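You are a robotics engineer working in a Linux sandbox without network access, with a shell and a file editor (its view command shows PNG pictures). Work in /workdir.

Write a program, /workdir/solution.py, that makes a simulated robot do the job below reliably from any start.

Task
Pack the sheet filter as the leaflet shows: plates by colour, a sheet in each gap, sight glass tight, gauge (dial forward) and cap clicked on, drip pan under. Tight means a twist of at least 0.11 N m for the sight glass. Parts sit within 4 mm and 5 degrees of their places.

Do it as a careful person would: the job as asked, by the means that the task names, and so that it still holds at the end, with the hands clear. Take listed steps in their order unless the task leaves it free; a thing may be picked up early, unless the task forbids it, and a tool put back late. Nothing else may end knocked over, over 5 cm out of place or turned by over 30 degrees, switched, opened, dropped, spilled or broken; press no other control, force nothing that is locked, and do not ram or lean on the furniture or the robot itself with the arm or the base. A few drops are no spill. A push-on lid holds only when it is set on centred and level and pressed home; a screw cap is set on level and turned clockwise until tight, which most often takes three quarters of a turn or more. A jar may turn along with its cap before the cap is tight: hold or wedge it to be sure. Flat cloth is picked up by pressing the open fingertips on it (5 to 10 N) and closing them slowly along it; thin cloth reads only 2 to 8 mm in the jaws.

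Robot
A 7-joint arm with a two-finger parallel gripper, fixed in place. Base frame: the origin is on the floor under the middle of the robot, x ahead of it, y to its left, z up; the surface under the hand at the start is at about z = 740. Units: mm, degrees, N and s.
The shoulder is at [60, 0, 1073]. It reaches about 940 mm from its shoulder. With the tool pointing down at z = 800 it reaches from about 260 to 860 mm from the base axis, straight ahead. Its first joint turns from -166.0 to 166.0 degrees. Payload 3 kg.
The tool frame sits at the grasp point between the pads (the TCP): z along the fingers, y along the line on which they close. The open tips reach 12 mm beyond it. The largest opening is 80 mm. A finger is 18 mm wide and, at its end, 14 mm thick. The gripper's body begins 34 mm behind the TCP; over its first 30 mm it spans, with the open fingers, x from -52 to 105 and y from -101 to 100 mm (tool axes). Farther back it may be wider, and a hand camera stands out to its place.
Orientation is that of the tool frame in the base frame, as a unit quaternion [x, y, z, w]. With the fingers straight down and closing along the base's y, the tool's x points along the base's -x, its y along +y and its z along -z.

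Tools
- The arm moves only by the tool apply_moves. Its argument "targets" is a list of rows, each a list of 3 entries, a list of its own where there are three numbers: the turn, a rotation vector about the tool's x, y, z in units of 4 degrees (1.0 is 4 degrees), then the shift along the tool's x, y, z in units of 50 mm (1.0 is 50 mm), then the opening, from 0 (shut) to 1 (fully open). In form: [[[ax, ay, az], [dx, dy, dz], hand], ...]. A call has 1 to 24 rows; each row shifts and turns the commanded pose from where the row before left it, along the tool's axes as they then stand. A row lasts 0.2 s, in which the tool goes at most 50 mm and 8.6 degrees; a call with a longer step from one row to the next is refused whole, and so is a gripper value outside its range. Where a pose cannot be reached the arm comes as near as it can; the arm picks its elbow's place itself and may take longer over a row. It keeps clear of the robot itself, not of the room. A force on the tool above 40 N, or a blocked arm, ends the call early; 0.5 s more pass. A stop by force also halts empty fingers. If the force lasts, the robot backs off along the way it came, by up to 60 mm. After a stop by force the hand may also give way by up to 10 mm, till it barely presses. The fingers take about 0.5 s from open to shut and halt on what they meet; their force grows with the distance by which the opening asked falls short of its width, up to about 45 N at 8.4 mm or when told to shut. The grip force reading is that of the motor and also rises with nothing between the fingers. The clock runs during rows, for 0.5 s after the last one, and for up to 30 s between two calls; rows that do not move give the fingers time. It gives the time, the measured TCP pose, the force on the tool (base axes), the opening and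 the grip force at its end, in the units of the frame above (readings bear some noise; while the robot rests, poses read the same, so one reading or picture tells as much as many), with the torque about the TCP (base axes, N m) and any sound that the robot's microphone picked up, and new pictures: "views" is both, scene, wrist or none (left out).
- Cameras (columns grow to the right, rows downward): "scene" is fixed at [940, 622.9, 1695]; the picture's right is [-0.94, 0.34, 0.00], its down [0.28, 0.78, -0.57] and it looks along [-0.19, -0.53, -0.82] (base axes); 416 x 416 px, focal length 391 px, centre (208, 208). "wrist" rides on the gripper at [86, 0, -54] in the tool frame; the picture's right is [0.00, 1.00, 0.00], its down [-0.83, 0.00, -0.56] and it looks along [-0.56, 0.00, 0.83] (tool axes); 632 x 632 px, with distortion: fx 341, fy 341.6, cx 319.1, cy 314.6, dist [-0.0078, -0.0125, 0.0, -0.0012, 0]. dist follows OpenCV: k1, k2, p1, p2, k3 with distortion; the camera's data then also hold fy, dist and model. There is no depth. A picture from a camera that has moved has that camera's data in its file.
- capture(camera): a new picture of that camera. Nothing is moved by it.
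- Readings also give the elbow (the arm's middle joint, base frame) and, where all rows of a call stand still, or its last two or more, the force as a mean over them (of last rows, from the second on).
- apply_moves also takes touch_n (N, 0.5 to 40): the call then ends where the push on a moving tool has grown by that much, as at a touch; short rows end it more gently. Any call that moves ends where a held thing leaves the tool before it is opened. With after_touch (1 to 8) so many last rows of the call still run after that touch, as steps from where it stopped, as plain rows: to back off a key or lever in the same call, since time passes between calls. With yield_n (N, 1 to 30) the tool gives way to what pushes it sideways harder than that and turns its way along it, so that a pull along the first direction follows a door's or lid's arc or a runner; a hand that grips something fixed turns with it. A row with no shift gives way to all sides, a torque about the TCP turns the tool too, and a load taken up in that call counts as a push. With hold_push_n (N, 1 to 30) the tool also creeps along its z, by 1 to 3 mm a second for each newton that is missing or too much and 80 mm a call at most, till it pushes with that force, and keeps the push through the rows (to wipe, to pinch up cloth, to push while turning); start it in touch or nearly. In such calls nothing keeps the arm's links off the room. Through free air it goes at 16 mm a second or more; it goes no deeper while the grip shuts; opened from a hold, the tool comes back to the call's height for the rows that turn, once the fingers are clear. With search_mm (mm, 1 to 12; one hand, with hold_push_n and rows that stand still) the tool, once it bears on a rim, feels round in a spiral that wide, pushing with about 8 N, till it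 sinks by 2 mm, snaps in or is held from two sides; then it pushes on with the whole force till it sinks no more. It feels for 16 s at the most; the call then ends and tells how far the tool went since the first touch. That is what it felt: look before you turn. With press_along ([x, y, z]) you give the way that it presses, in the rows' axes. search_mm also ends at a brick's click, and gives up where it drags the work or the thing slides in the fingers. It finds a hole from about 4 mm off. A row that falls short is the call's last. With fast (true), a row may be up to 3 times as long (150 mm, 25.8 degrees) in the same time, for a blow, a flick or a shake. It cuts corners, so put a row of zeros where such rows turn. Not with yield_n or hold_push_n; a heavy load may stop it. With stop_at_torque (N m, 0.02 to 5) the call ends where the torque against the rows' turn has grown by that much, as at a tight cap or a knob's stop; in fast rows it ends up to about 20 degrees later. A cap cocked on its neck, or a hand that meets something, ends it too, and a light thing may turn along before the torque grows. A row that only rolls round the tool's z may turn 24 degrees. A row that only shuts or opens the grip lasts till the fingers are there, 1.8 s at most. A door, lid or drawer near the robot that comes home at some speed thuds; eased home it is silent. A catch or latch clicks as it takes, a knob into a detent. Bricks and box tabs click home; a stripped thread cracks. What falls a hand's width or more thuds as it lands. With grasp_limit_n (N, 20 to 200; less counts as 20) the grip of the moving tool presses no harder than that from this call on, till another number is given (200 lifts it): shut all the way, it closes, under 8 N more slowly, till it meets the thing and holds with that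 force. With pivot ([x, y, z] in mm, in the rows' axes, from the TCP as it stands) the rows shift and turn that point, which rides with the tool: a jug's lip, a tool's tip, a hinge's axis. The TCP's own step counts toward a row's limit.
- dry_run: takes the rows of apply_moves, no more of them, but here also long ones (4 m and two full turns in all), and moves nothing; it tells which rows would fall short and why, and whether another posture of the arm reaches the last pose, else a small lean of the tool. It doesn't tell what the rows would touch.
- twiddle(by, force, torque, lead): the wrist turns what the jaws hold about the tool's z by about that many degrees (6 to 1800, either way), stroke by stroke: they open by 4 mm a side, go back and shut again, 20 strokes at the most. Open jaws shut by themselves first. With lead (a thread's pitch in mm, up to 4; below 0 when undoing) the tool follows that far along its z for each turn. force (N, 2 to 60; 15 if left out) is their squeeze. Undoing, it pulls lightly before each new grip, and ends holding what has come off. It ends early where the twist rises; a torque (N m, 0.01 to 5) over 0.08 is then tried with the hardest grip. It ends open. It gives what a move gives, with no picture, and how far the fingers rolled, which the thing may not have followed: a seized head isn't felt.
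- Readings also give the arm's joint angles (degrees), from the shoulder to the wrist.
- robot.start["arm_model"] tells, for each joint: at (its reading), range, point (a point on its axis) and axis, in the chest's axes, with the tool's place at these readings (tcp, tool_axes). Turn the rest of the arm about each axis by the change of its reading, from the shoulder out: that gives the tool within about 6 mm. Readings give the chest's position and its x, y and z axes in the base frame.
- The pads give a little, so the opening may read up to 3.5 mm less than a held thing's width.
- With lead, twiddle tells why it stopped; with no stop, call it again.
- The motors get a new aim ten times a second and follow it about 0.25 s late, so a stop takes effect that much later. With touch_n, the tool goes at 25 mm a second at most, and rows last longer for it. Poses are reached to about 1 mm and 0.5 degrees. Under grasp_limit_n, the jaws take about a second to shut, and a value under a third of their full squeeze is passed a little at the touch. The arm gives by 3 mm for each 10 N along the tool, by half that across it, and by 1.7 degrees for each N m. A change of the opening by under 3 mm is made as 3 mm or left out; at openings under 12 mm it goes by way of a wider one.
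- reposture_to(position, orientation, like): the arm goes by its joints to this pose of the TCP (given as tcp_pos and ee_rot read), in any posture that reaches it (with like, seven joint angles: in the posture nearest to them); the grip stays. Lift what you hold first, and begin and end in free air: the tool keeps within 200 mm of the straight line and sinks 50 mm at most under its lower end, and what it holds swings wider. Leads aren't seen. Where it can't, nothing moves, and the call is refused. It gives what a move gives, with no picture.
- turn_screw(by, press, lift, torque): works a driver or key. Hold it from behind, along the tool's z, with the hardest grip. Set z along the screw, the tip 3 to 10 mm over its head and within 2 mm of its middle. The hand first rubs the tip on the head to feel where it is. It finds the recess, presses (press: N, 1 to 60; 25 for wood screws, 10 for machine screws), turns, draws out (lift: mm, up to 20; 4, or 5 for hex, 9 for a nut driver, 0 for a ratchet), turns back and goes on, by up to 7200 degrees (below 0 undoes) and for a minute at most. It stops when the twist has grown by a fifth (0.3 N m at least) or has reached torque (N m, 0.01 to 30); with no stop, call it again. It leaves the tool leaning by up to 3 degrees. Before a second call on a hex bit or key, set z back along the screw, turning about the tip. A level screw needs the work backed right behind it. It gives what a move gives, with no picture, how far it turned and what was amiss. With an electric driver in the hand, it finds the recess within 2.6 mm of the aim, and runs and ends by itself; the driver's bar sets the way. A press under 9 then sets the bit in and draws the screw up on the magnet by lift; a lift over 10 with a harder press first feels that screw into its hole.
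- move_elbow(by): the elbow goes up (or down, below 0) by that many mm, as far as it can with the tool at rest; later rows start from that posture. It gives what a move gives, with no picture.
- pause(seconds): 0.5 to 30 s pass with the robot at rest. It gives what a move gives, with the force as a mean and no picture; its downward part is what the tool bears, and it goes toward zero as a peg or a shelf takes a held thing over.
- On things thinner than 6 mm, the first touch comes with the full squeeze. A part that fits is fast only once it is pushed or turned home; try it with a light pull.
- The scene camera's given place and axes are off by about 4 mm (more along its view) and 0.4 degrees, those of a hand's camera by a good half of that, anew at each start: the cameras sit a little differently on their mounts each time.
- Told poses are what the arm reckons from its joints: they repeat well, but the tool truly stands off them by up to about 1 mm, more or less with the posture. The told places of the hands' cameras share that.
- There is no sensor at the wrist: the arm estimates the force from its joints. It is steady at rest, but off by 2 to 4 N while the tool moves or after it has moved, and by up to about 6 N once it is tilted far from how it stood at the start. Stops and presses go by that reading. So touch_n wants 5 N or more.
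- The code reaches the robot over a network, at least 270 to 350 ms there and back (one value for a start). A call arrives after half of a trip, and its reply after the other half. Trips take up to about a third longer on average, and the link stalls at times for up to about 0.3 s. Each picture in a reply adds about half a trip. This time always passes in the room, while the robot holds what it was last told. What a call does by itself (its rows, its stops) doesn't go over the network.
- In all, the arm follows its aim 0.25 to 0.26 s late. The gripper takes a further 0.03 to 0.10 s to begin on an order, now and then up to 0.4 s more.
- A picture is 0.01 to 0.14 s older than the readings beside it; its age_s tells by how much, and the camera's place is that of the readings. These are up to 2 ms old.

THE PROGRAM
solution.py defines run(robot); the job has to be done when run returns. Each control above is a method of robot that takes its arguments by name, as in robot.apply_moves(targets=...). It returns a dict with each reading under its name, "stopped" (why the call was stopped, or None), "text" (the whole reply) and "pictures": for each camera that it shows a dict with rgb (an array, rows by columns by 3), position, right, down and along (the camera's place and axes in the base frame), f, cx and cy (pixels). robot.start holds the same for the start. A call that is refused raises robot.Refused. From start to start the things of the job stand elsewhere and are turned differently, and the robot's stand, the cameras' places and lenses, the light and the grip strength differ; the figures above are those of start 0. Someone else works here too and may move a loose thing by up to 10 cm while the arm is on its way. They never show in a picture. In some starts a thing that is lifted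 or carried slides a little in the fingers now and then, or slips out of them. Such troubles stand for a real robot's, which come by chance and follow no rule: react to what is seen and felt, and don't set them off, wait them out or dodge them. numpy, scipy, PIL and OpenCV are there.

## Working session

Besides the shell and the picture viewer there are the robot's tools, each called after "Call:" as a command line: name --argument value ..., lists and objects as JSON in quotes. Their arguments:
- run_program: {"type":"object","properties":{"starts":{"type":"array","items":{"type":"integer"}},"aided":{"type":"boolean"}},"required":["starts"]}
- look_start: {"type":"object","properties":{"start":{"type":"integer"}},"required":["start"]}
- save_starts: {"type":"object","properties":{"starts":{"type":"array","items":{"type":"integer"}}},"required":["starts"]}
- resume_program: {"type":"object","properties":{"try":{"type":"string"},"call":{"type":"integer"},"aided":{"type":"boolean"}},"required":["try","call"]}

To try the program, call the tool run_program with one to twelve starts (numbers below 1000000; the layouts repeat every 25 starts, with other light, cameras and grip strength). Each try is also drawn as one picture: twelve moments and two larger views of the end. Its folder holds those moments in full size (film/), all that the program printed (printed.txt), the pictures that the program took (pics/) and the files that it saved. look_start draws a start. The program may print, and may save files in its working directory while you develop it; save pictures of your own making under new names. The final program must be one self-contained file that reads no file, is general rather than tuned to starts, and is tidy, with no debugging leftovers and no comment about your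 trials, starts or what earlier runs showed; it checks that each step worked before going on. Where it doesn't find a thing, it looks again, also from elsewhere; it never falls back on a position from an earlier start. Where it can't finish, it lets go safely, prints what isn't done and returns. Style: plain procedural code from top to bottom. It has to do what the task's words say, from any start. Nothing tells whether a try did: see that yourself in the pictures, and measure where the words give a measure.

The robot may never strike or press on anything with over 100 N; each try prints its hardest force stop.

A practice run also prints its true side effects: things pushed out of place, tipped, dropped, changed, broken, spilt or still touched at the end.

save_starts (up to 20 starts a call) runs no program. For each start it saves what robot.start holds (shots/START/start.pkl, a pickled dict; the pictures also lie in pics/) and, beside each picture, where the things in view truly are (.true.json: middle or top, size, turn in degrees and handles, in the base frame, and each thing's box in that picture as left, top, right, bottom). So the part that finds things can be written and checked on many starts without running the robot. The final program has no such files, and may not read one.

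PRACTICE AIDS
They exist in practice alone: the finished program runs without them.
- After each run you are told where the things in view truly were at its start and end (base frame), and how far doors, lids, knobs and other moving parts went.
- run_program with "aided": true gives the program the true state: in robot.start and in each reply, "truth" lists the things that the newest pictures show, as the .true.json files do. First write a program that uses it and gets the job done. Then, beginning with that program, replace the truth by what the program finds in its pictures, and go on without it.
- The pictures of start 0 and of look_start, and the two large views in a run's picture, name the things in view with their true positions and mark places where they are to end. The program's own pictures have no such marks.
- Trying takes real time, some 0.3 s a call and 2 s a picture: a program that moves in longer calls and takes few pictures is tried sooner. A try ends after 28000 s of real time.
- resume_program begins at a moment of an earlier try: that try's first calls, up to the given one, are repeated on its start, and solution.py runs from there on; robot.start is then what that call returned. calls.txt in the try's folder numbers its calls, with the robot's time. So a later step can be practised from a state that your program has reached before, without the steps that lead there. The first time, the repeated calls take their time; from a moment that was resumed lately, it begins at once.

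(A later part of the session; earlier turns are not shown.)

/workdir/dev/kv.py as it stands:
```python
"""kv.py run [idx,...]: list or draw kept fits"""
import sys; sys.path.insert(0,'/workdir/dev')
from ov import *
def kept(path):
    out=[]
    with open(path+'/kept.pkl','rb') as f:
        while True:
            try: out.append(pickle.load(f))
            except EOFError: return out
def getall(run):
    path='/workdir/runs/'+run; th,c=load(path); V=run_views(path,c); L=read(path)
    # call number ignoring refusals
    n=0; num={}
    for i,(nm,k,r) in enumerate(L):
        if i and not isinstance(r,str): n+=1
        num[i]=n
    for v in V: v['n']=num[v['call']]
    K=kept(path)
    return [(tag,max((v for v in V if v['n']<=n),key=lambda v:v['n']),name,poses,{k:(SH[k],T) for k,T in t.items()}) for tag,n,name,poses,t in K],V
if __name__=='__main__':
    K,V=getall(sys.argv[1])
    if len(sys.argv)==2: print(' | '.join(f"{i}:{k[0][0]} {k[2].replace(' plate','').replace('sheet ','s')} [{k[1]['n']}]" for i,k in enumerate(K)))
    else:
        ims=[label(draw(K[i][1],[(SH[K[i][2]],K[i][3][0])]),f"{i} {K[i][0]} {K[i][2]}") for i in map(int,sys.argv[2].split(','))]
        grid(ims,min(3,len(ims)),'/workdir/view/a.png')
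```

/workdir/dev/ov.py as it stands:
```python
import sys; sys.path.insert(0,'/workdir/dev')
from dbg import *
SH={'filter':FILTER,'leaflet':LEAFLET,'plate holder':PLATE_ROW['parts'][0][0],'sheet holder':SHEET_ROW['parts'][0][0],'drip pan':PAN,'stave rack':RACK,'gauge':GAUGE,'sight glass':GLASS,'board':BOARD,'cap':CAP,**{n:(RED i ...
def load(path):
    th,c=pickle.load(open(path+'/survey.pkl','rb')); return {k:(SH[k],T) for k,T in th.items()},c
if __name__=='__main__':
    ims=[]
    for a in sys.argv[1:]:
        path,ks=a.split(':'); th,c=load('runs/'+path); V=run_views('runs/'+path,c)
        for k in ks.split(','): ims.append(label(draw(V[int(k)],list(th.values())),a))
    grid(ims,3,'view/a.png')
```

View /workdir/view/a.png

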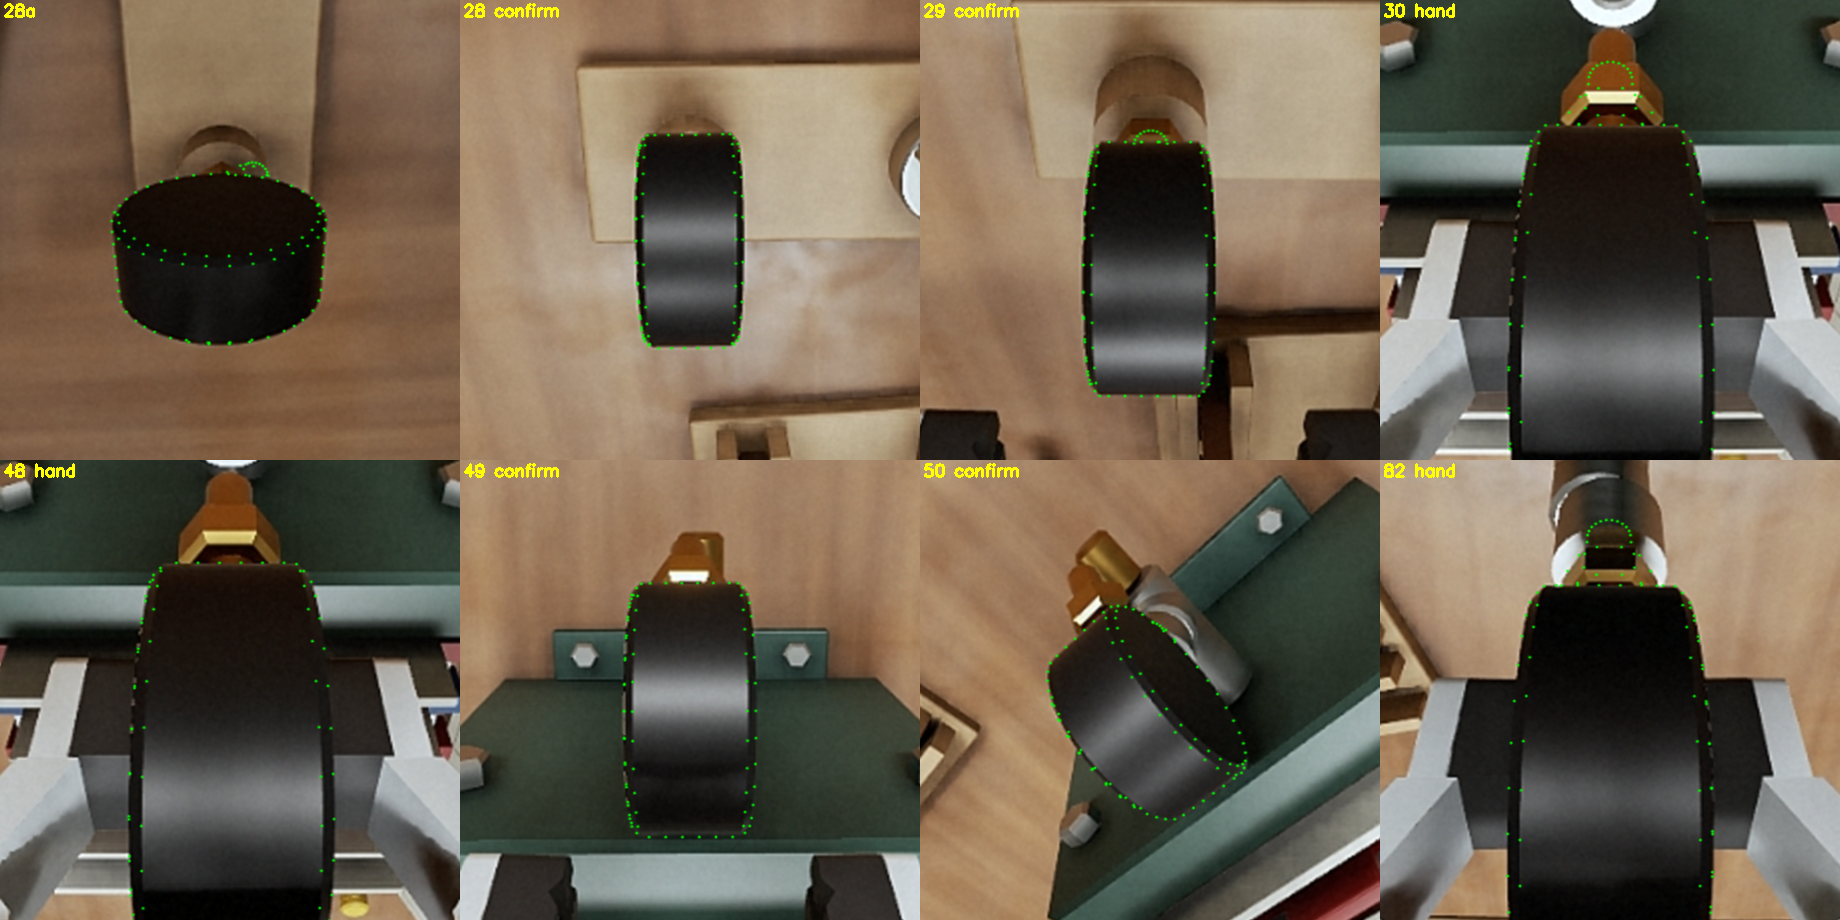

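```bash
cd /workdir; ls dev/src; wc -l dev/src/*; grep -n "def fit_in_hand" -A60 dev/src/*.py | head -120
```

```text
a_geometry.py
b_shapes.py
c_arm.py
d_motion.py
e_pictures.py
f_fitting.py
g_search.py
h_survey.py
i_grips.py
j_handling.py
k_steps.py
z_dev.py
  137 dev/src/a_geometry.py
  191 dev/src/b_shapes.py
  133 dev/src/c_arm.py
  158 dev/src/d_motion.py
   88 dev/src/e_pictures.py
   94 dev/src/f_fitting.py
  177 dev/src/g_search.py
  123 dev/src/h_survey.py
  175 dev/src/i_grips.py
  303 dev/src/j_handling.py
  261 dev/src/k_steps.py
   26 dev/src/z_dev.py
 1866 total
dev/src/j_handling.py:104:def fit_in_hand(view, shape, expected, others):
dev/src/j_handling.py-105-    """The pose of a held thing, which may have slid and turned between the pads, and how well it fits."""
dev/src/j_handling.py-106-    tool, best = view["tool"], (-np.inf, 0, expected)
dev/src/j_handling.py-107-    down, closing, dial = unit(-tool[2, :3] * (1, 0, 1)), tool[:3, 1], expected[:3, 1]
dev/src/j_handling.py-108-    axes, play = tool[:3, :3], (1.5, 0.3, 1.5, 0.3, 2, 0.3)
dev/src/j_handling.py-109-    if shape is GAUGE and abs(dial @ closing) < 0.5:
dev/src/j_handling.py-110-        axes, play = np.c_[np.cross(closing, dial), closing, dial], (1.5, 0.3, 1, 0.3, 0.5, 3)
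dev/src/j_handling.py-111-    angles = 0, -4, 4, -9, 9, -15, 15, -20, 20, -24, 24
dev/src/j_handling.py-112-    for sunk, angle in [(sunk, angle) for sunk in range(0, 25, 3) for angle in angles]:
dev/src/j_handling.py-113-        guess = tool @ pose(sunk * down, turn(Y, angle)) @ inverse(tool) @ expected
dev/src/j_handling.py-114-        T, share = refine([view], shape, guess, others, play, (14, 8, 5, 3, 2), axes)
dev/src/j_handling.py-115-        merit = share - 0.0025 * sum(apart(T, expected)) - 0.08 * bool(sunk or angle)
dev/src/j_handling.py-116-        if merit > best[0]:
dev/src/j_handling.py-117-            best = merit, share, T
dev/src/j_handling.py-118-        if best[0] > 0.85:
dev/src/j_handling.py-119-            break
dev/src/j_handling.py-120-    return best[1:]
dev/src/j_handling.py-121-
dev/src/j_handling.py-122-
dev/src/j_handling.py-123-def look_in_hand(job):
dev/src/j_handling.py-124-    """Sees how the thing sits between the fingers, in case it has slid."""
dev/src/j_handling.py-125-    check_hold(job)
dev/src/j_handling.py-126-    view, held = take_picture(job), job["held"]
dev/src/j_handling.py-127-    share, T = fit_in_hand(view, held["shape"], view["tool"] @ held["pose"], list(job["things"].values()))
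dev/src/j_handling.py-128-    log(job, f"in hand {held['name']} {share:.2f} {(c := inverse(view['tool']) @ T @ inverse(held['pose']))[:3, 3].round(1)} {rotation_vector(c[:3, :3]).round(1)}")
dev/src/j_handling.py-129-    keep(job, "hand", view, held["name"], T, view["tool"] @ held["pose"])
dev/src/j_handling.py-130-    if share > 0.3:
dev/src/j_handling.py-131-        held["pose"] = inverse(view["tool"]) @ T
dev/src/j_handling.py-132-
dev/src/j_handling.py-133-
dev/src/j_handling.py-134-def release(job):
dev/src/j_handling.py-135-    """Eases off, opens the fingers a little and draws the hand back."""
dev/src/j_handling.py-136-    held, job["held"] = job["held"], None
dev/src/j_handling.py-137-    job["things"][held["name"]] = held["shape"], tool_pose(job) @ held["pose"]
dev/src/j_handling.py-138-    slide(job, raised(job["aim"], np.clip((tool_pose(job) - job["aim"])[2, 3], 0, 1.5)))
dev/src/j_handling.py-139-    set_opening(job, held["thickness"] + held["shape"]["release"])
dev/src/j_handling.py-140-    go_out(job, held["aside"])
dev/src/j_handling.py-141-
dev/src/j_handling.py-142-
dev/src/j_handling.py-143-def set_down(job, goal, nudges=((0, 0),), slack=9, ledge=TABLE):
dev/src/j_handling.py-144-    """Lowers the held thing to a pose, or till the fingertips are at the height of a ledge. If it meets something on
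dev/src/j_handling.py-145-    the way, lifts it and tries again a little aside."""
dev/src/j_handling.py-146-    for x, y in nudges:
dev/src/j_handling.py-147-        look_in_hand(job)
dev/src/j_handling.py-148-        aim, lift = goal @ flat(x, y, 0), job["held"]["shape"]["lift"]
dev/src/j_handling.py-149-        slide(job, carrying(job, aim, lift))
dev/src/j_handling.py-150-        slide(job, carrying(job, aim, lift - 8))
dev/src/j_handling.py-151-        tips = carry(carrying(job, aim), box(-9, 9, 0, 0, 12, 12))[:, 2].min()
dev/src/j_handling.py-152-        left = feel_to(job, carrying(job, aim, max(-1.5, ledge - tips)))
dev/src/j_handling.py-153-        check_hold(job)
dev/src/j_handling.py-154-        log(job, f"set down left {left:.1f} over {height_over(job, goal):.1f}")
dev/src/j_handling.py-155-        if left < slack:
dev/src/j_handling.py-156-            return
dev/src/j_handling.py-157-        slide(job, carrying(job, aim, lift))
dev/src/j_handling.py-158-    raise Trouble(f"the {job['held']['name']} doesn't go down")
dev/src/j_handling.py-159-
dev/src/j_handling.py-160-
dev/src/j_handling.py-161-def let_go(job):
dev/src/j_handling.py-162-    """Frees the hand after trouble. A thing that is still held is put back where it came from."""
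dev/src/j_handling.py-163-    held = job["held"]
dev/src/j_handling.py-164-    if held and has_hold(job, held["thickness"]):
```

```bash
cd /workdir; grep -n "def square_up" -A40 dev/src/*.py | head -80; grep -n "^def locate" -A70 dev/src/*.py | head -140; cat /tmp/g7.py
```

```text
dev/src/i_grips.py:73:def square_up(job, name):
dev/src/i_grips.py-74-    """Settles what no picture can tell: a lying glass's roll, and which way round a plate or a sheet is. A thing
dev/src/i_grips.py-75-    that seems to sink into the table is raised."""
dev/src/i_grips.py-76-    shape, T = job["things"][name]
dev/src/i_grips.py-77-    if name in PLATES + SHEETS:
dev/src/i_grips.py-78-        T = facing_front(job, T)
dev/src/i_grips.py-79-    if shape is PAN and lies_level(T):
dev/src/i_grips.py-80-        T = flat(*T[:2, 3], TABLE, yaw_of(T))
dev/src/i_grips.py-81-    if shape is GLASS and angle_between(T[:3, 2], Z) > 20:
dev/src/i_grips.py-82-        level = unit(np.cross(Z, T[:3, 2]))
dev/src/i_grips.py-83-        T = pose(T[:3, 3], np.c_[level, np.cross(T[:3, 2], level), T[:3, 2]])
dev/src/i_grips.py-84-    job["things"][name] = shape, raised(T, max(0, TABLE - carry(T, shape["corners"])[:, 2].min()))
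dev/src/i_grips.py-85-
dev/src/i_grips.py-86-
dev/src/i_grips.py-87-def plan_move(job, name, goal, most_lean=180):
dev/src/i_grips.py-88-    """The next move of a thing towards its goal: its cost, the grips to take and to place it, and where it is placed.
dev/src/i_grips.py-89-
dev/src/i_grips.py-90-    Where one hold won't do, the thing is first set down on the table, twice at the most."""
dev/src/i_grips.py-91-    square_up(job, name)
dev/src/i_grips.py-92-    shape, T = job["things"][name]
dev/src/i_grips.py-93-    here = rate_grips(job, name, T, shape["grips"])
dev/src/i_grips.py-94-    there = rate_grips(job, name, goal, [grip for grip in shape["grips"] if grip["lean"] <= most_lean], True)
dev/src/i_grips.py-95-    ways = [(*link(here, there), goal)]
dev/src/i_grips.py-96-    for stops in (1, 2):
dev/src/i_grips.py-97-        if min(way[0] for way in ways) < 150 * stops or not (here and there):
dev/src/i_grips.py-98-            break
dev/src/i_grips.py-99-        grips = [grip for grip in shape["grips"] if stops == 2 or grip["family"] or id(grip) in here.keys() | there]
dev/src/i_grips.py-100-        stands = free_stands(job, name)
dev/src/i_grips.py-101-        rated = [rate_grips(job, name, stand, grips, need=2) for stand in stands]
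dev/src/i_grips.py-102-        last = [link(some, there)[0] for some in rated]
dev/src/i_grips.py-103-        for stand, some, finish in zip(stands, rated, last):
dev/src/i_grips.py-104-            cost, take, place = link(here, some)
dev/src/i_grips.py-105-            if take and stops == 2:
dev/src/i_grips.py-106-                finish = min(link(some, other)[0] + rest + 40 for other, rest in zip(rated, last))
dev/src/i_grips.py-107-            ways.append((cost + finish + 40, take, place, stand))
dev/src/i_grips.py-108-    log(job, f"plan {name}: direct {ways[0][0]:.0f} best {min(w[0] for w in ways):.0f} of {len(ways)} here {len(here)} there {len(there)}")
dev/src/i_grips.py-109-    return min(ways, key=lambda way: way[0])
dev/src/i_grips.py-110-
dev/src/i_grips.py-111-
dev/src/i_grips.py-112-def ease_of(job, name, wanted):
dev/src/i_grips.py-113-    """How many ways there are to take a thing. The wanted ones count most, and those that lack some room a little."""
dev/src/j_handling.py:41:def locate(job, name):
dev/src/j_handling.py-42-    """Looks at a thing from two sides. If it isn't where it was, searches for it and looks at it again."""
dev/src/j_handling.py-43-    square_up(job, name)
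dev/src/j_handling.py-44-    shape = job["things"][name][0]
dev/src/j_handling.py-45-    set_opening(job, 80)
dev/src/j_handling.py-46-    distances = 3 * shape["radius"] * np.array([1, 1.25, 1.6]) + 60 * (shape["radius"] < 70)
dev/src/j_handling.py-47-    for searched in (False, True):
dev/src/j_handling.py-48-        centre = middle_of(job, name)
dev/src/j_handling.py-49-        views = look_round(job, centre, distances, (-45, 45), name=name)
dev/src/j_handling.py-50-        if confirm(job, name, views, shape["play"], 0.55, shape["doubts"]) or searched:
dev/src/j_handling.py-51-            break
dev/src/j_handling.py-52-        find(job, name, shape, views + [look_at(job, centre, (330, 400), pitch=80)], centre, 150)
dev/src/j_handling.py-53-    if shape is GAUGE:
dev/src/j_handling.py-54-        find_dial(job, views)
dev/src/j_handling.py-55-    if shape is PAN and not pan_on_its_way(job):
dev/src/j_handling.py-56-        find_tilt(job, views)
dev/src/j_handling.py-57-    square_up(job, name)
dev/src/j_handling.py-58-
dev/src/j_handling.py-59-
dev/src/j_handling.py-60-def come_in(job, name, tool, aside):
dev/src/j_handling.py-61-    """Feels the way down to a tool pose from a little above it. The pose counts as hindered unless it is reached."""
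dev/src/j_handling.py-62-    job["hindered"].append(tool)
dev/src/j_handling.py-63-    slide(job, way_out(job, tool, 30, aside))
dev/src/j_handling.py-64-    if aside and feel_to(job, way_out(job, tool, 17, aside)) > 2.5 or feel_to(job, tool) > 2.5:
dev/src/j_handling.py-65-        raise Trouble(f"something is in the fingers' way to the {name}")
dev/src/j_handling.py-66-    job["hindered"].pop()
dev/src/j_handling.py-67-
dev/src/j_handling.py-68-
dev/src/j_handling.py-69-def go_out(job, aside=0):
dev/src/j_handling.py-70-    tool = job["aim"]
dev/src/j_handling.py-71-    for distance in (17, 50) if aside else (50,):
dev/src/j_handling.py-72-        slide(job, way_out(job, tool, distance, aside), 15)
dev/src/j_handling.py-73-
dev/src/j_handling.py-74-
dev/src/j_handling.py-75-def close_in(job, name, grip):
dev/src/j_handling.py-76-    """Brings the open fingers round a thing, after a last look at it from close by."""
dev/src/j_handling.py-77-    set_opening(job, grip["opening"])
dev/src/j_handling.py-78-    travel(job, way_out(job, job["things"][name][1] @ grip["pose"], 50, grip["aside"]))
dev/src/j_handling.py-79-    if not confirm(job, name, [take_picture(job)], (3, 3, 0, 0, 0, 3), 0.4):
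dev/src/j_handling.py-80-        raise Trouble(f"the {name} is not where it was")
dev/src/j_handling.py-81-    come_in(job, name, job["things"][name][1] @ grip["pose"], grip["aside"])
dev/src/j_handling.py-82-
dev/src/j_handling.py-83-
dev/src/j_handling.py-84-def take_hold(job, name, grip):
dev/src/j_handling.py-85-    close_in(job, name, grip)
dev/src/j_handling.py-86-    set_opening(job, 0)
dev/src/j_handling.py-87-    if not has_hold(job, grip["thickness"]):
dev/src/j_handling.py-88-        set_opening(job, grip["opening"])
dev/src/j_handling.py-89-        raise Trouble(f"the fingers missed the {name}")
dev/src/j_handling.py-90-    shape, T = job["things"].pop(name)
dev/src/j_handling.py-91-    job["held"] = grip | dict(name=name, shape=shape, pose=inverse(grip["pose"]), origin=T)
dev/src/j_handling.py-92-
dev/src/j_handling.py-93-
dev/src/j_handling.py-94-def check_hold(job):
dev/src/j_handling.py-95-    if not has_hold(job, job["held"]["thickness"]):
dev/src/j_handling.py-96-        raise Trouble(f"the {job['held']['name']} slipped out of the fingers")
dev/src/j_handling.py-97-
dev/src/j_handling.py-98-
dev/src/j_handling.py-99-def carrying(job, goal, height=0):
dev/src/j_handling.py-100-    """The tool pose that brings the held thing to a pose, or to a height above it."""
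dev/src/j_handling.py-101-    return raised(goal @ inverse(job["held"]["pose"]), height)
dev/src/j_handling.py-102-
dev/src/j_handling.py-103-
dev/src/j_handling.py-104-def fit_in_hand(view, shape, expected, others):
dev/src/j_handling.py-105-    """The pose of a held thing, which may have slid and turned between the pads, and how well it fits."""
dev/src/j_handling.py-106-    tool, best = view["tool"], (-np.inf, 0, expected)
dev/src/j_handling.py-107-    down, closing, dial = unit(-tool[2, :3] * (1, 0, 1)), tool[:3, 1], expected[:3, 1]
dev/src/j_handling.py-108-    axes, play = tool[:3, :3], (1.5, 0.3, 1.5, 0.3, 2, 0.3)
dev/src/j_handling.py-109-    if shape is GAUGE and abs(dial @ closing) < 0.5:
dev/src/j_handling.py-110-        axes, play = np.c_[np.cross(closing, dial), closing, dial], (1.5, 0.3, 1, 0.3, 0.5, 3)
dev/src/j_handling.py-111-    angles = 0, -4, 4, -9, 9, -15, 15, -20, 20, -24, 24
import sys; sys.path.insert(0,'/workdir/dev')
from ov import *
import kv
K,V=kv.getall('061_start1179'); ims=[]
def crop(view,T,tag): return label(draw(view,[(GAUGE,T)],2,(carry(T,GAUGE['middle']),460)),tag)
k=[j for j,v in enumerate(V) if v is K[28][1]][0]
ims.append(crop(V[k-1],K[28][3][0],'28a'))
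for i in (28,29,30,48,49,50,82): ims.append(crop(K[i][1],K[i][3][0],f"{i} {K[i][0]}"))
grid(ims,4,'/workdir/view/a.png')
```

```bash
cd /workdir; cat dev/src/b_shapes.py dev/src/f_fitting.py; sed -n 1,42p dev/src/j_handling.py
```

```text
# ---------------------------------------------------------------- the things

def filter_solids():
    solids = []
    for s in (-1, 1):
        solids += [("green", np.vstack([box(s * 55.2, s * 79, -80, 80, 0, 141),
                                        box(s * 58.1, s * 77.4, -77.1, 77.1, 141, 144.3)])),
                   ("green", box(s * 79, s * 101.2, -57.6, 57.6, 0, 5.6)),
                   (None, box(-55, 55, s * 63.2, s * 71.8, 100, 116)),
                   (None, box(-55, 55, s * 32, s * 38, 29, 40)),
                   (None, rod(9, (s * 79, 0, 92), (s * 128, 0, 92))),
                   (None, rod(4.5, (s * 128, 0, 92), (s * 146, 0, 92)))]
        solids += [(None, rod(7, (s * 79, y, 108), (s * 86, y, 108), 6)) for y in (-67.5, 67.5)]
        solids += [(None, np.vstack([box(x - 8.2, x + 8.2, s * 63.2, s * 71.8, 116, 127),
                                     box(x - 6, x + 6, s * 66.3, s * 71.8, 127, 131.5)]))
                   for x in (-26, 0, 26)]
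    return solids + [(None, box(-55, 55, 73.5, 77, 0, 12))]


def make_grip(point, closing, lean, thickness, gap, cost=0, pointing=-Z, back=0, family=None):
    """A way to hold a thing: the tool's pose in the thing's axes, leaning about the line on which the jaws close.

    The grips of one family differ only by a turn about a round thing's axis."""
    along = turn(closing, lean) @ pointing
    return dict(pose=pose(np.subtract(point, back * along), np.c_[np.cross(closing, along), closing, along]),
                thickness=thickness, opening=thickness + gap, cost=cost, family=family, lean=abs(lean),
                aside=0, drop=0)


def tip_depth(lean):
    """How far a leaning finger reaches below the grasp point."""
    return 12 * np.cos(np.radians(lean)) + 9 * abs(np.sin(np.radians(lean)))


def lying(middle, height, axis, degrees):
    """A rest in which a thing is turned about an axis, with its middle at a height above the table."""
    return pose(height * Z, turn(axis, degrees)) @ pose(np.negative(middle)), 360


def slot_rests(middle):
    """How a flat thing may stand in or about its holder after a fall: upright, on a corner, or leaning."""
    tipped = [(middle + 8, X, 10), (middle + 18, X, 22), (middle + 9, Y, 12), (middle + 6, Y, 27)]
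    return [(pose(10 * Z), 180)] + [lying(middle * Z, *way) for way in tipped]


def ways_round(step):
    return [turn(Z, degrees)[:, 0] for degrees in range(0, 360, step)]


# A model's "rests" are the ways in which it may lie, each with the range of yaws that differ. Its "play" is how
# far a fit may shift and turn it, and "doubts" are poses, in its own axes, that a fit may confuse. "lift" is how far
# it is lifted clear, "sag" how much lower it may hang if it slides in the fingers, "stands" how it may be set down
# meanwhile, and "pads" where the fingers may press on it. "fallen" is its model for when it lies on other things.
LEVEL, WIDE, UPRIGHT, LOOSE = (8, 8, 0, 0, 0, 6), (20, 20, 0, 0, 0, 10), (8, 8, 3, 4, 4, 6), (6, 6, 6, 6, 6, 12)


def fallen_model(shape, rest):
    """A flat thing that has come to lie on something else, wholly or with one side."""
    askew = [pose(axes=turn(way, degrees)) @ rest for way in ways_round(60) for degrees in (9, 18)]
    rests = [raised(T, -carry(T, shape["corners"])[:, 2].min()) for T in askew] + [raised(rest, 30)]
    return shape | dict(rests=[(T, 360) for T in rests], play=UPRIGHT)


def plate_model(colour):
    shape = make_shape([(colour, np.vstack([box(-9.85, 9.85, -59.6, 59.6, 0, 101.2),
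                                            box(-6.8, 6.8, -59.6, 59.6, 101.2, 104.3)])),
                        (colour, box(-4.1, 4.1, -76, 76, 82, 93.6)),
                        (colour, box(-3.5, 3.5, -14.6, 14.6, 104.3, 126))])
    grips = [make_grip((0, 0, 106.3 + tip_depth(lean)), way, lean, 7, gap, cost)
             for way in (X, -X) for lean in range(-40, 41, 10) for gap, cost in ((23, 0), (5.5, 30))]
    grips += [make_grip((0, 0, 106.3 + tip_depth(lean)), way, lean, 29, 16, 60)
              for way in (Y, -Y) for lean in range(-30, 31, 10)]
    grips += [make_grip(116 * Z, way, side * lean, 29, 16, 100, back=8)
              for way in (Y, -Y) for side in (-1, 1) for lean in (45, 60, 68, 90, 120)]
    grips += [make_grip((0, y, 87.8), way, lean, 12, 16, 160, side * X, 8)
              for y in (-71.5, 71.5) for way in (Z, -Z) for side in (-1, 1) for lean in (-15, 0, 15)]
    on_face = [lying(63 * Z, 10, Y, degrees) for degrees in (90, -90)]
    return shape | dict(rests=slot_rests(63) + on_face[:1], play=UPRIGHT, grips=grips, lift=140, release=5.5,
                        stands=[(pose(), 360), *on_face], pads=[(x, 0, z) for x in (-10, 10) for z in (40, 60)],
                        fallen=fallen_model(shape, on_face[0][0]))


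def sheet_model():
    """A sheet is best taken deep in the jaws. It then slides the last bit of its way into the filter by itself."""
    grips = [make_grip((0, y, 107 - drop + tip_depth(lean)), way, lean, 4, gap,
                       cost + 4 * (16 - drop) + (0 if y * way[0] > 0 and -30 < lean < 0 else 50)) | dict(drop=drop)
             for y in (-28, 28) for way in (X, -X) for lean in range(-40, 41, 10) for gap, cost in ((20, 0), (9, 30))
             for drop in (16, 8, 0)]
    return make_shape([("grey", box(-2, 2, -60, 60, 0, 120))], 6, fewest=6) | dict(
        rests=slot_rests(60), play=UPRIGHT, grips=grips, lift=140, sag=45, stands=[], release=9)


def row_model(shapes, pitch, length, height):
    """Flat things side by side in a holder, as one model."""
    places = [flat(pitch * (k - (len(shapes) - 1) / 2), 0, 10) for k in range(len(shapes))]
    solids = [(colour, carry(T, corners)) for shape, T in zip(shapes, places) for colour, corners in shape["solids"]]
    holder = make_shape([(None, box(-length / 2, length / 2, -45, 45, 0, height))], 10) | dict(holder=True, lift=45)
    return make_shape(solids) | dict(rests=[(pose(), 360)], play=LEVEL, doubts=[pose(-pitch * X), pose(pitch * X)],
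                                     parts=[(holder, pose()), *zip(shapes, places)])


def gauge_model():
    shape = make_shape([("black", np.vstack([rod(radius, (0, -y, 52), (0, y, 52), 32)
                                             for radius, y in ((24.9, 9.4), (23.4, 10.9))])),
                        ("white", rod(22.7, (0, -11, 52), (0, -10, 52), 32)),
                        ("brass", post(4.4, 1, 13.4)), ("brass", post(8.8, 13.4, 20.8, sides=6)),
                        ("brass", post(4.6, 20.8, 28))], 3)
    grips = [make_grip(52 * Z, way, lean, 22, 24, back=2) for way in (Y, -Y) for lean in range(-120, 121, 15)]
    grips += [make_grip(52 * Z, side * turn(Y, roll) @ X, lean, 50, 14, 10 + 0.2 * abs(roll) + 3 * back,
                        turn(Y, roll) @ -Z, back)
              for roll in range(-52, 53, 13) for side in (-1, 1) for lean in range(-140, 141, 10)
              for back in (2, 7, 12)]
    pads = [(x, y, z) for y in (-11, 11) for x, z in ((0, 52), (13, 52), (-13, 52), (0, 39), (0, 65))]
    on_face, on_rim = [[lying(52 * Z, height, axis, s * degrees) for s in (1, -1)]
                       for height, axis, degrees in ((15, X, 90), (25, Y, 68))]
    return shape | dict(rests=[(pose(12 * Z), 360), *on_face, *on_rim], play=LOOSE, grips=grips, lift=45, release=14,
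                        stands=[lying(52 * Z, 11, X, -90), lying(52 * Z, 11, X, 90), *on_rim], pads=pads)


def glass_model():
    shape = make_shape([("grey", post(16, 0, 13)), ("grey", post(14, 13, 56.5)),
                        ("grey", post(16, 56.5, 65.3)), ("brass", post(3.8, 65.3, 78))], 3)
    grips = [make_grip(z * Z, way, lean, 32, 20, back=4, family=(z, lean)) for way in ways_round(15)
             for z, leans in ((61, range(-120, 121, 15)), (7, (-135, -120, -105, -90, -75, 75, 90, 105, 120, 135)))
             for lean in leans]
    return shape | dict(rests=[(pose(6 * Z), 1), lying(33 * Z, 21, X, 90), lying(33 * Z, 34, X, 70)], play=LOOSE,
                        grips=grips, lift=45, release=16, stands=[(pose(), 1), lying(33 * Z, 16, X, 90)])


def cap_model():
    shape = make_shape([("yellow", post(10.9, 0, 12.8)),
                        ("yellow", np.vstack([post(10.9, 12.8, 17), post(9.1, 17, 19)])),
                        (None, post(6.7, -0.1, 1))], 3, underside=True)
    grips = [make_grip((2 + tip_depth(lean)) * Z, way, lean, 22, 20, 0.3 * abs(lean), family=(lean,))
             for way in ways_round(15) for lean in range(-45, 46, 15)]
    grips += [make_grip(z * Z, way, lean, 22, 20, 40, back=9, family=(lean,)) for way in ways_round(15)
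              for z, leans in ((13, (-60, -50, 50, 60)), (4, (-126, -120, 120, 126))) for lean in leans]
    return shape | dict(rests=[(pose(7 * Z), 1), lying(9.5 * Z, 15, X, 90)], play=(6, 6, 4, 0, 0, 12), grips=grips,
                        doubts=[pose(19 * Z, turn(X, 180))], lift=45, release=14,
                        stands=[(pose(), 1), lying(9.5 * Z, 19, X, 90)])


def pan_model():
    def tray(x, front, back, bevel, heights):
        half = (x, front), (x, back - bevel), (x - bevel, back)
        return np.array([(side * x, y, z) for side in (-1, 1) for x, y in half for z in heights])

    shape = make_shape([("grey", tray(51.9, -49.3, 92.7, 7.6, (0, 18))),
                        (None, tray(48.9, -46.3, 89.7, 5.8, (17, 18.05))),
                        ("grey", box(-11.8, 11.8, -92.9, -49.3, 0, 3.2)), ("black", post(8.8, 3.2, 28.2, y=-81.3))])
    grips = [make_grip((0, -81.3, 6 + tip_depth(lean)), way, lean, 18, 18)
             for way in (X, -X) for lean in (-45, -30, -20, -10, 0, 10, 20, 30, 45)]
    grips += [make_grip((x, y, 4.5 + tip_depth(lean)), way, lean, 3, 19, 12 + 0.2 * abs(y - 10))
              for x in (-50.4, 50.4) for y in range(-33, 73, 7) for way in (X, -X)
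              for lean in (-30, -15, -8, -4, 0, 4, 8, 15, 30)]
    grips += [make_grip((x, 91.2, 4.5 + tip_depth(lean)), way, lean, 3, 19, 60)
              for x in (-30, 0, 30) for way in (Y, -Y) for lean in (-15, 0, 15)]
    pads = [(x, y, 3) for x in (-25, 0, 25) for y in range(-28, 71, 4)]
    pads += [(x, y, 28.2) for x in (-12, 0, 12) for y in (-92, -86, -80)]
    return shape | dict(rests=[(pose(), 360)], play=LEVEL, grips=grips, lift=45, release=14, stands=[(pose(), 360)],
                        pads=pads, doubts=[pose(y * Y) for y in range(-99, 16, 6)], fallen=fallen_model(shape, pose()))


def holder_push(closing, lean, y):
    """A tool pose with the shut fingertips beside the sheet holder's end, 15 mm from its last rib."""
    tool = make_grip((0, y, 16 + tip_depth(lean)), closing, lean, 0, 0)["pose"]
    return pose((101.5 - carry(tool, box(-9, 9, -14, 14, 5, 12))[:, 0].min()) * X) @ tool


PORTS = make_shape([(None, post(11.2, 92, 128.5, x=-114)), (None, post(6, 127.5, 128.55, x=-114)),
                    (None, post(10.2, 92, 108.6, x=114)), (None, post(6.6, 108.6, 124, x=114, y=-1.8))], 2)
FILTER = make_shape(filter_solids() + PORTS["solids"]) | dict(rests=[(pose(), 360)], play=WIDE)
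RED, BLUE, SHEET = plate_model("red"), plate_model("blue"), sheet_model()
PLATE_ROW, SHEET_ROW = row_model([RED, RED, BLUE, BLUE], 50, 200, 26), row_model([SHEET] * 5, 38, 192, 34)
GAUGE, GLASS, CAP, PAN = gauge_model(), glass_model(), cap_model(), pan_model()
# Ways to set the fingertips against the front of the pan's knob.
PAN_PUSHES = [make_grip((x, -90.1 - tip_depth(90 - lean), z + tip_depth(lean)), way, lean * way[0], 0, gap, 40 + abs(x))
              for x, gap in ((0, 0), (-7, 0), (7, 0), (-22, 30), (22, 30)) for z in (6, 11, 16) for way in (X, -X)
              for lean in (0, 3, 6, 9, 14, 22)]
HOLDER_PUSHES = [holder_push(way, lean, y) for way in ways_round(15) for lean in (0, 5, 10, 20) for y in (-15, 0, 15)]
BOARD = make_shape([("pale", box(-27.8, 27.8, -104.7, 104.7, 0, 8)), ("pale", post(13.8, 8, 23.6, y=-72.1)),
                    (None, post(5.4, 22.6, 23.65, y=-72.1))], margin=8) | dict(
    rests=[(pose(), 360)], play=LEVEL, doubts=[pose(-15 * Y), pose(15 * Y)], holder=True,
    pads=[(x, y, 8) for x in (-14, 14) for y in range(-25, 96, 15)])
LEAFLET = make_shape([("grey", np.vstack([box(-210, 210, -96.5, -93, 0, 1), box(-210, 210, 55, 58, 263, 265)])),
                      (None, box(-210, 210, -94, 96.5, 0, 3))], 8, margin=15) | dict(
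    rests=[(pose(), 360)], play=WIDE, doubts=[pose(x * X) for x in range(-210, 211, 21)])
RACK = make_shape([("brown", box(x - 14, x + 14, y - 5, y + 5, 20, 110)) for x in range(-84, 85, 42) for y in (-40, 40)]
                  + [(None, box(-112, 112, -62, 62, 0, 10)), ("pale", box(-105, 105, -20, 20, 9, 10.1))], 8) | dict(
    rests=[(pose(), 180)], play=LEVEL)


# ---------------------------------------------------------------- fitting models to pictures

def sample(image, pixels):
    spots = pixels.reshape(len(pixels), -1, 2).astype(np.float32)
    values = [cv2.remap(image, spots[k:k + 30000], None, cv2.INTER_LINEAR, borderMode=cv2.BORDER_REPLICATE)
              for k in range(0, len(spots), 30000)]
    return np.concatenate(values).reshape(pixels.shape[:-1] + image.shape[2:])


def hidden(shape, T, points, eye):
    """Which points the thing hides from the eye."""
    points, eye = carry(inverse(T), points), carry(inverse(T), eye)
    covered = np.zeros(len(points), bool)
    sight = unit(points - eye)
    near = np.flatnonzero(np.linalg.norm(np.cross(shape["middle"] - eye, sight), axis=1) < shape["radius"])
    for faces in shape["faces"] if len(near) else ():
        here = points[near] @ faces[:, :3].T + faces[:, 3] + 0.3
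        there = faces[:, :3] @ eye + faces[:, 3] + 0.3
        share = here / (here - there + 1e-12)
        enters = np.where(here > there, share, 0).max(1)
        leaves = np.where(here < there, share, 1).min(1)
        covered[near] |= np.maximum(enters, 0) < np.minimum(leaves, 1)
    return covered


def in_sight(view, points, things):
    pixels = project(view, points)
    seen = ((pixels > 5) & (pixels < view["size"] - 6)).all(1) & (carry(inverse(view["eye"]), points)[:, 2] > 15)
    for shape, T in [*view["blind"], *things]:
        seen[seen] = ~hidden(shape, T, points[seen], view["eye"][:3, 3])
    return seen


def outline(view, shape, T, others):
    """Points and directions of the thing's edges that the picture should show."""
    sight = unit(carry(inverse(T), view["eye"][:3, 3]) - shape["at"])
    f1, f2 = (sight * shape["n1"]).sum(1), (sight * shape["n2"]).sum(1)
    sharp = (shape["n1"] * shape["n2"]).sum(1) < 0.9
    picked = np.flatnonzero((f1 * f2 < 0) | (sharp & (np.minimum(f1, f2) > 0.12)))
    picked = picked[in_sight(view, carry(T, shape["at"][picked]), [(shape, T), *others])]
    return carry(T, shape["at"][picked]), shape["along"][picked] @ T[:3, :3].T


def find_edges(view, points, along, reach):
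    """For each point: the way to the nearest edge in pixels, its weight, and pixels gained per mm of shift."""
    pixels = project(view, points)
    tangent = unit(project(view, points + along) - pixels)
    normal = tangent[:, ::-1] * (1, -1)
    steps = np.arange(-reach - 1.5, reach + 1.51, 0.5)
    line = pixels[:, None] + steps[:, None] * normal[:, None]
    profile = sum(sample(view["image"], line + s * tangent[:, None]) for s in (-1.5, 0, 1.5)) / 3
    slope = np.linalg.norm(profile[:, 2:] - profile[:, :-2], axis=2)
    left, middle, right, steps = slope[:, :-2], slope[:, 1:-1], slope[:, 2:], steps[2:-2]
    merit = np.where((middle >= left) & (middle > right), np.sqrt(middle) * np.exp(-(steps / reach) ** 2), 0)
    best = np.arange(len(pixels)), merit.argmax(1)
    a, b, c = left[best], middle[best], right[best]
    offset = steps[best[1]] + 0.25 * np.clip((a - c) / np.minimum(a - 2 * b + c, -1e-6), -2, 2)
    weight = np.where(merit[best] > 0, np.clip((b - 2.5) / 10, 0, 1), 0)
    gain = np.stack([((project(view, points + 0.1 * e) - pixels) * normal).sum(1) * 10 for e in np.eye(3)], 1)
    return offset, weight, gain


def refine(views, shape, T, others, play, reaches=(6, 4, 3, 2, 2), axes=np.eye(3), camera_play=(0,) * 6):
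    """Fits a pose to the pictures. Gives it, and the share of its edges that were found in place.

    play tells how far the thing may shift along and turn about the given axes, camera_play the same
    for the camera on its mount."""
    scale = np.r_[play, camera_play] * np.tile(np.repeat([1, np.pi / 180], 3), 2)
    total, share = np.zeros(12), 0.0
    for reach in reaches:
        middle, rows = carry(T, shape["middle"]), []
        for view in views:
            points, along = outline(view, shape, T, others)
            if len(points):
                offset, weight, gain = find_edges(view, points, along, reach)
                eye = view["eye"]
                rows.append(np.c_[gain @ axes, np.cross(points - middle, gain) @ axes, -gain @ eye[:3, :3],
                                  -np.cross(points - eye[:3, 3], gain) @ eye[:3, :3], offset, weight])
        if sum(map(len, rows)) < 12:
            return T, 0.0
        rows = np.vstack(rows)
        rates, offset, weight, step = rows[:, :12] * scale, rows[:, 12], rows[:, 13], np.zeros(12)
        for _ in range(5):
            trust = weight / (1 + ((offset - rates @ step) / (0.3 * reach)) ** 2)
            step = np.linalg.solve(rates.T * trust @ rates + 4 * np.eye(12), rates.T * trust @ offset - 4 * total)
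        share = (weight * (np.abs(offset - rates @ step) < 1.2)).mean()
        total, step = total + step, step * scale
        swing = Rotation.from_rotvec(axes @ step[3:6]).as_matrix()
        T = pose(middle + axes @ step[:3], swing) @ pose(-middle) @ T
        for view in views:
            view["eye"] = view["eye"] @ pose(step[6:9], Rotation.from_rotvec(step[9:]).as_matrix())
    return T, share


# ---------------------------------------------------------------- taking and placing

def confirm(job, name, views, play, least, doubts=()):
    """Whether the pictures show a thing about where it is thought to be, or off that by one of the doubts.
    If so, its pose is brought up to date."""
    (shape, T), others = job["things"][name], others_than(job, name)
    seen, share = max((refine(views, shape, T @ doubt, others, play, (10, 7, 4, 3, 2))
                       for doubt in (pose(), *doubts)), key=lambda found: found[1])
    note(job, f"confirm{len(views)} {name} moved {np.round(apart(seen, T), 1)} colour {colour_share(views, shape, seen, others):.2f}", share, seen)
    keep(job, "confirm", views[-1], name, seen, T)
    if share < least or name in PLATES and colour_share(views, shape, seen, others) < 0.3:
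        return False
    job["things"][name] = shape, seen
    return True


def find_dial(job, views):
    """Turns the gauge's model round if the pictures show the dark back where the dial should be."""
    T, evidence = job["things"]["gauge"][1], 0
    for view in views:
        prepare(view, [])
        facing = unit(view["eye"][:3, 3] - carry(T, 52 * Z)) @ T[:3, 1]
        face = carry(T @ flat(0, 11 * np.sign(facing), 52), rod(12, 0 * Y, 0.1 * Y))
        column, row = np.round(project(view, face[in_sight(view, face, others_than(job, "gauge"))])).astype(int).T
        evidence += facing ** 3 * (view["colours"][COLOURS.index("black"), row, column] / 255 - 0.4).sum()
    log(job, f"dial {evidence:.1f}")
    job["things"]["gauge"] = GAUGE, T @ flat(0, 0, 0, 180 * (evidence < -0.3))


def find_tilt(job, views):
    """Lets the pan's model rise and tilt if it then fits the pictures clearly better."""
    T, others = job["things"]["drip pan"][1], others_than(job, "drip pan")
    (_, before), (T, after) = [refine(views, PAN, T, others, play, (10, 7, 4, 3, 2)) for play in (LEVEL, LOOSE)]
    if after > before + 0.08:
        job["things"]["drip pan"] = PAN, T
        note(job, "tilted", after, T)


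def locate(job, name):
    """Looks at a thing from two sides. If it isn't where it was, searches for it and looks at it again."""
```

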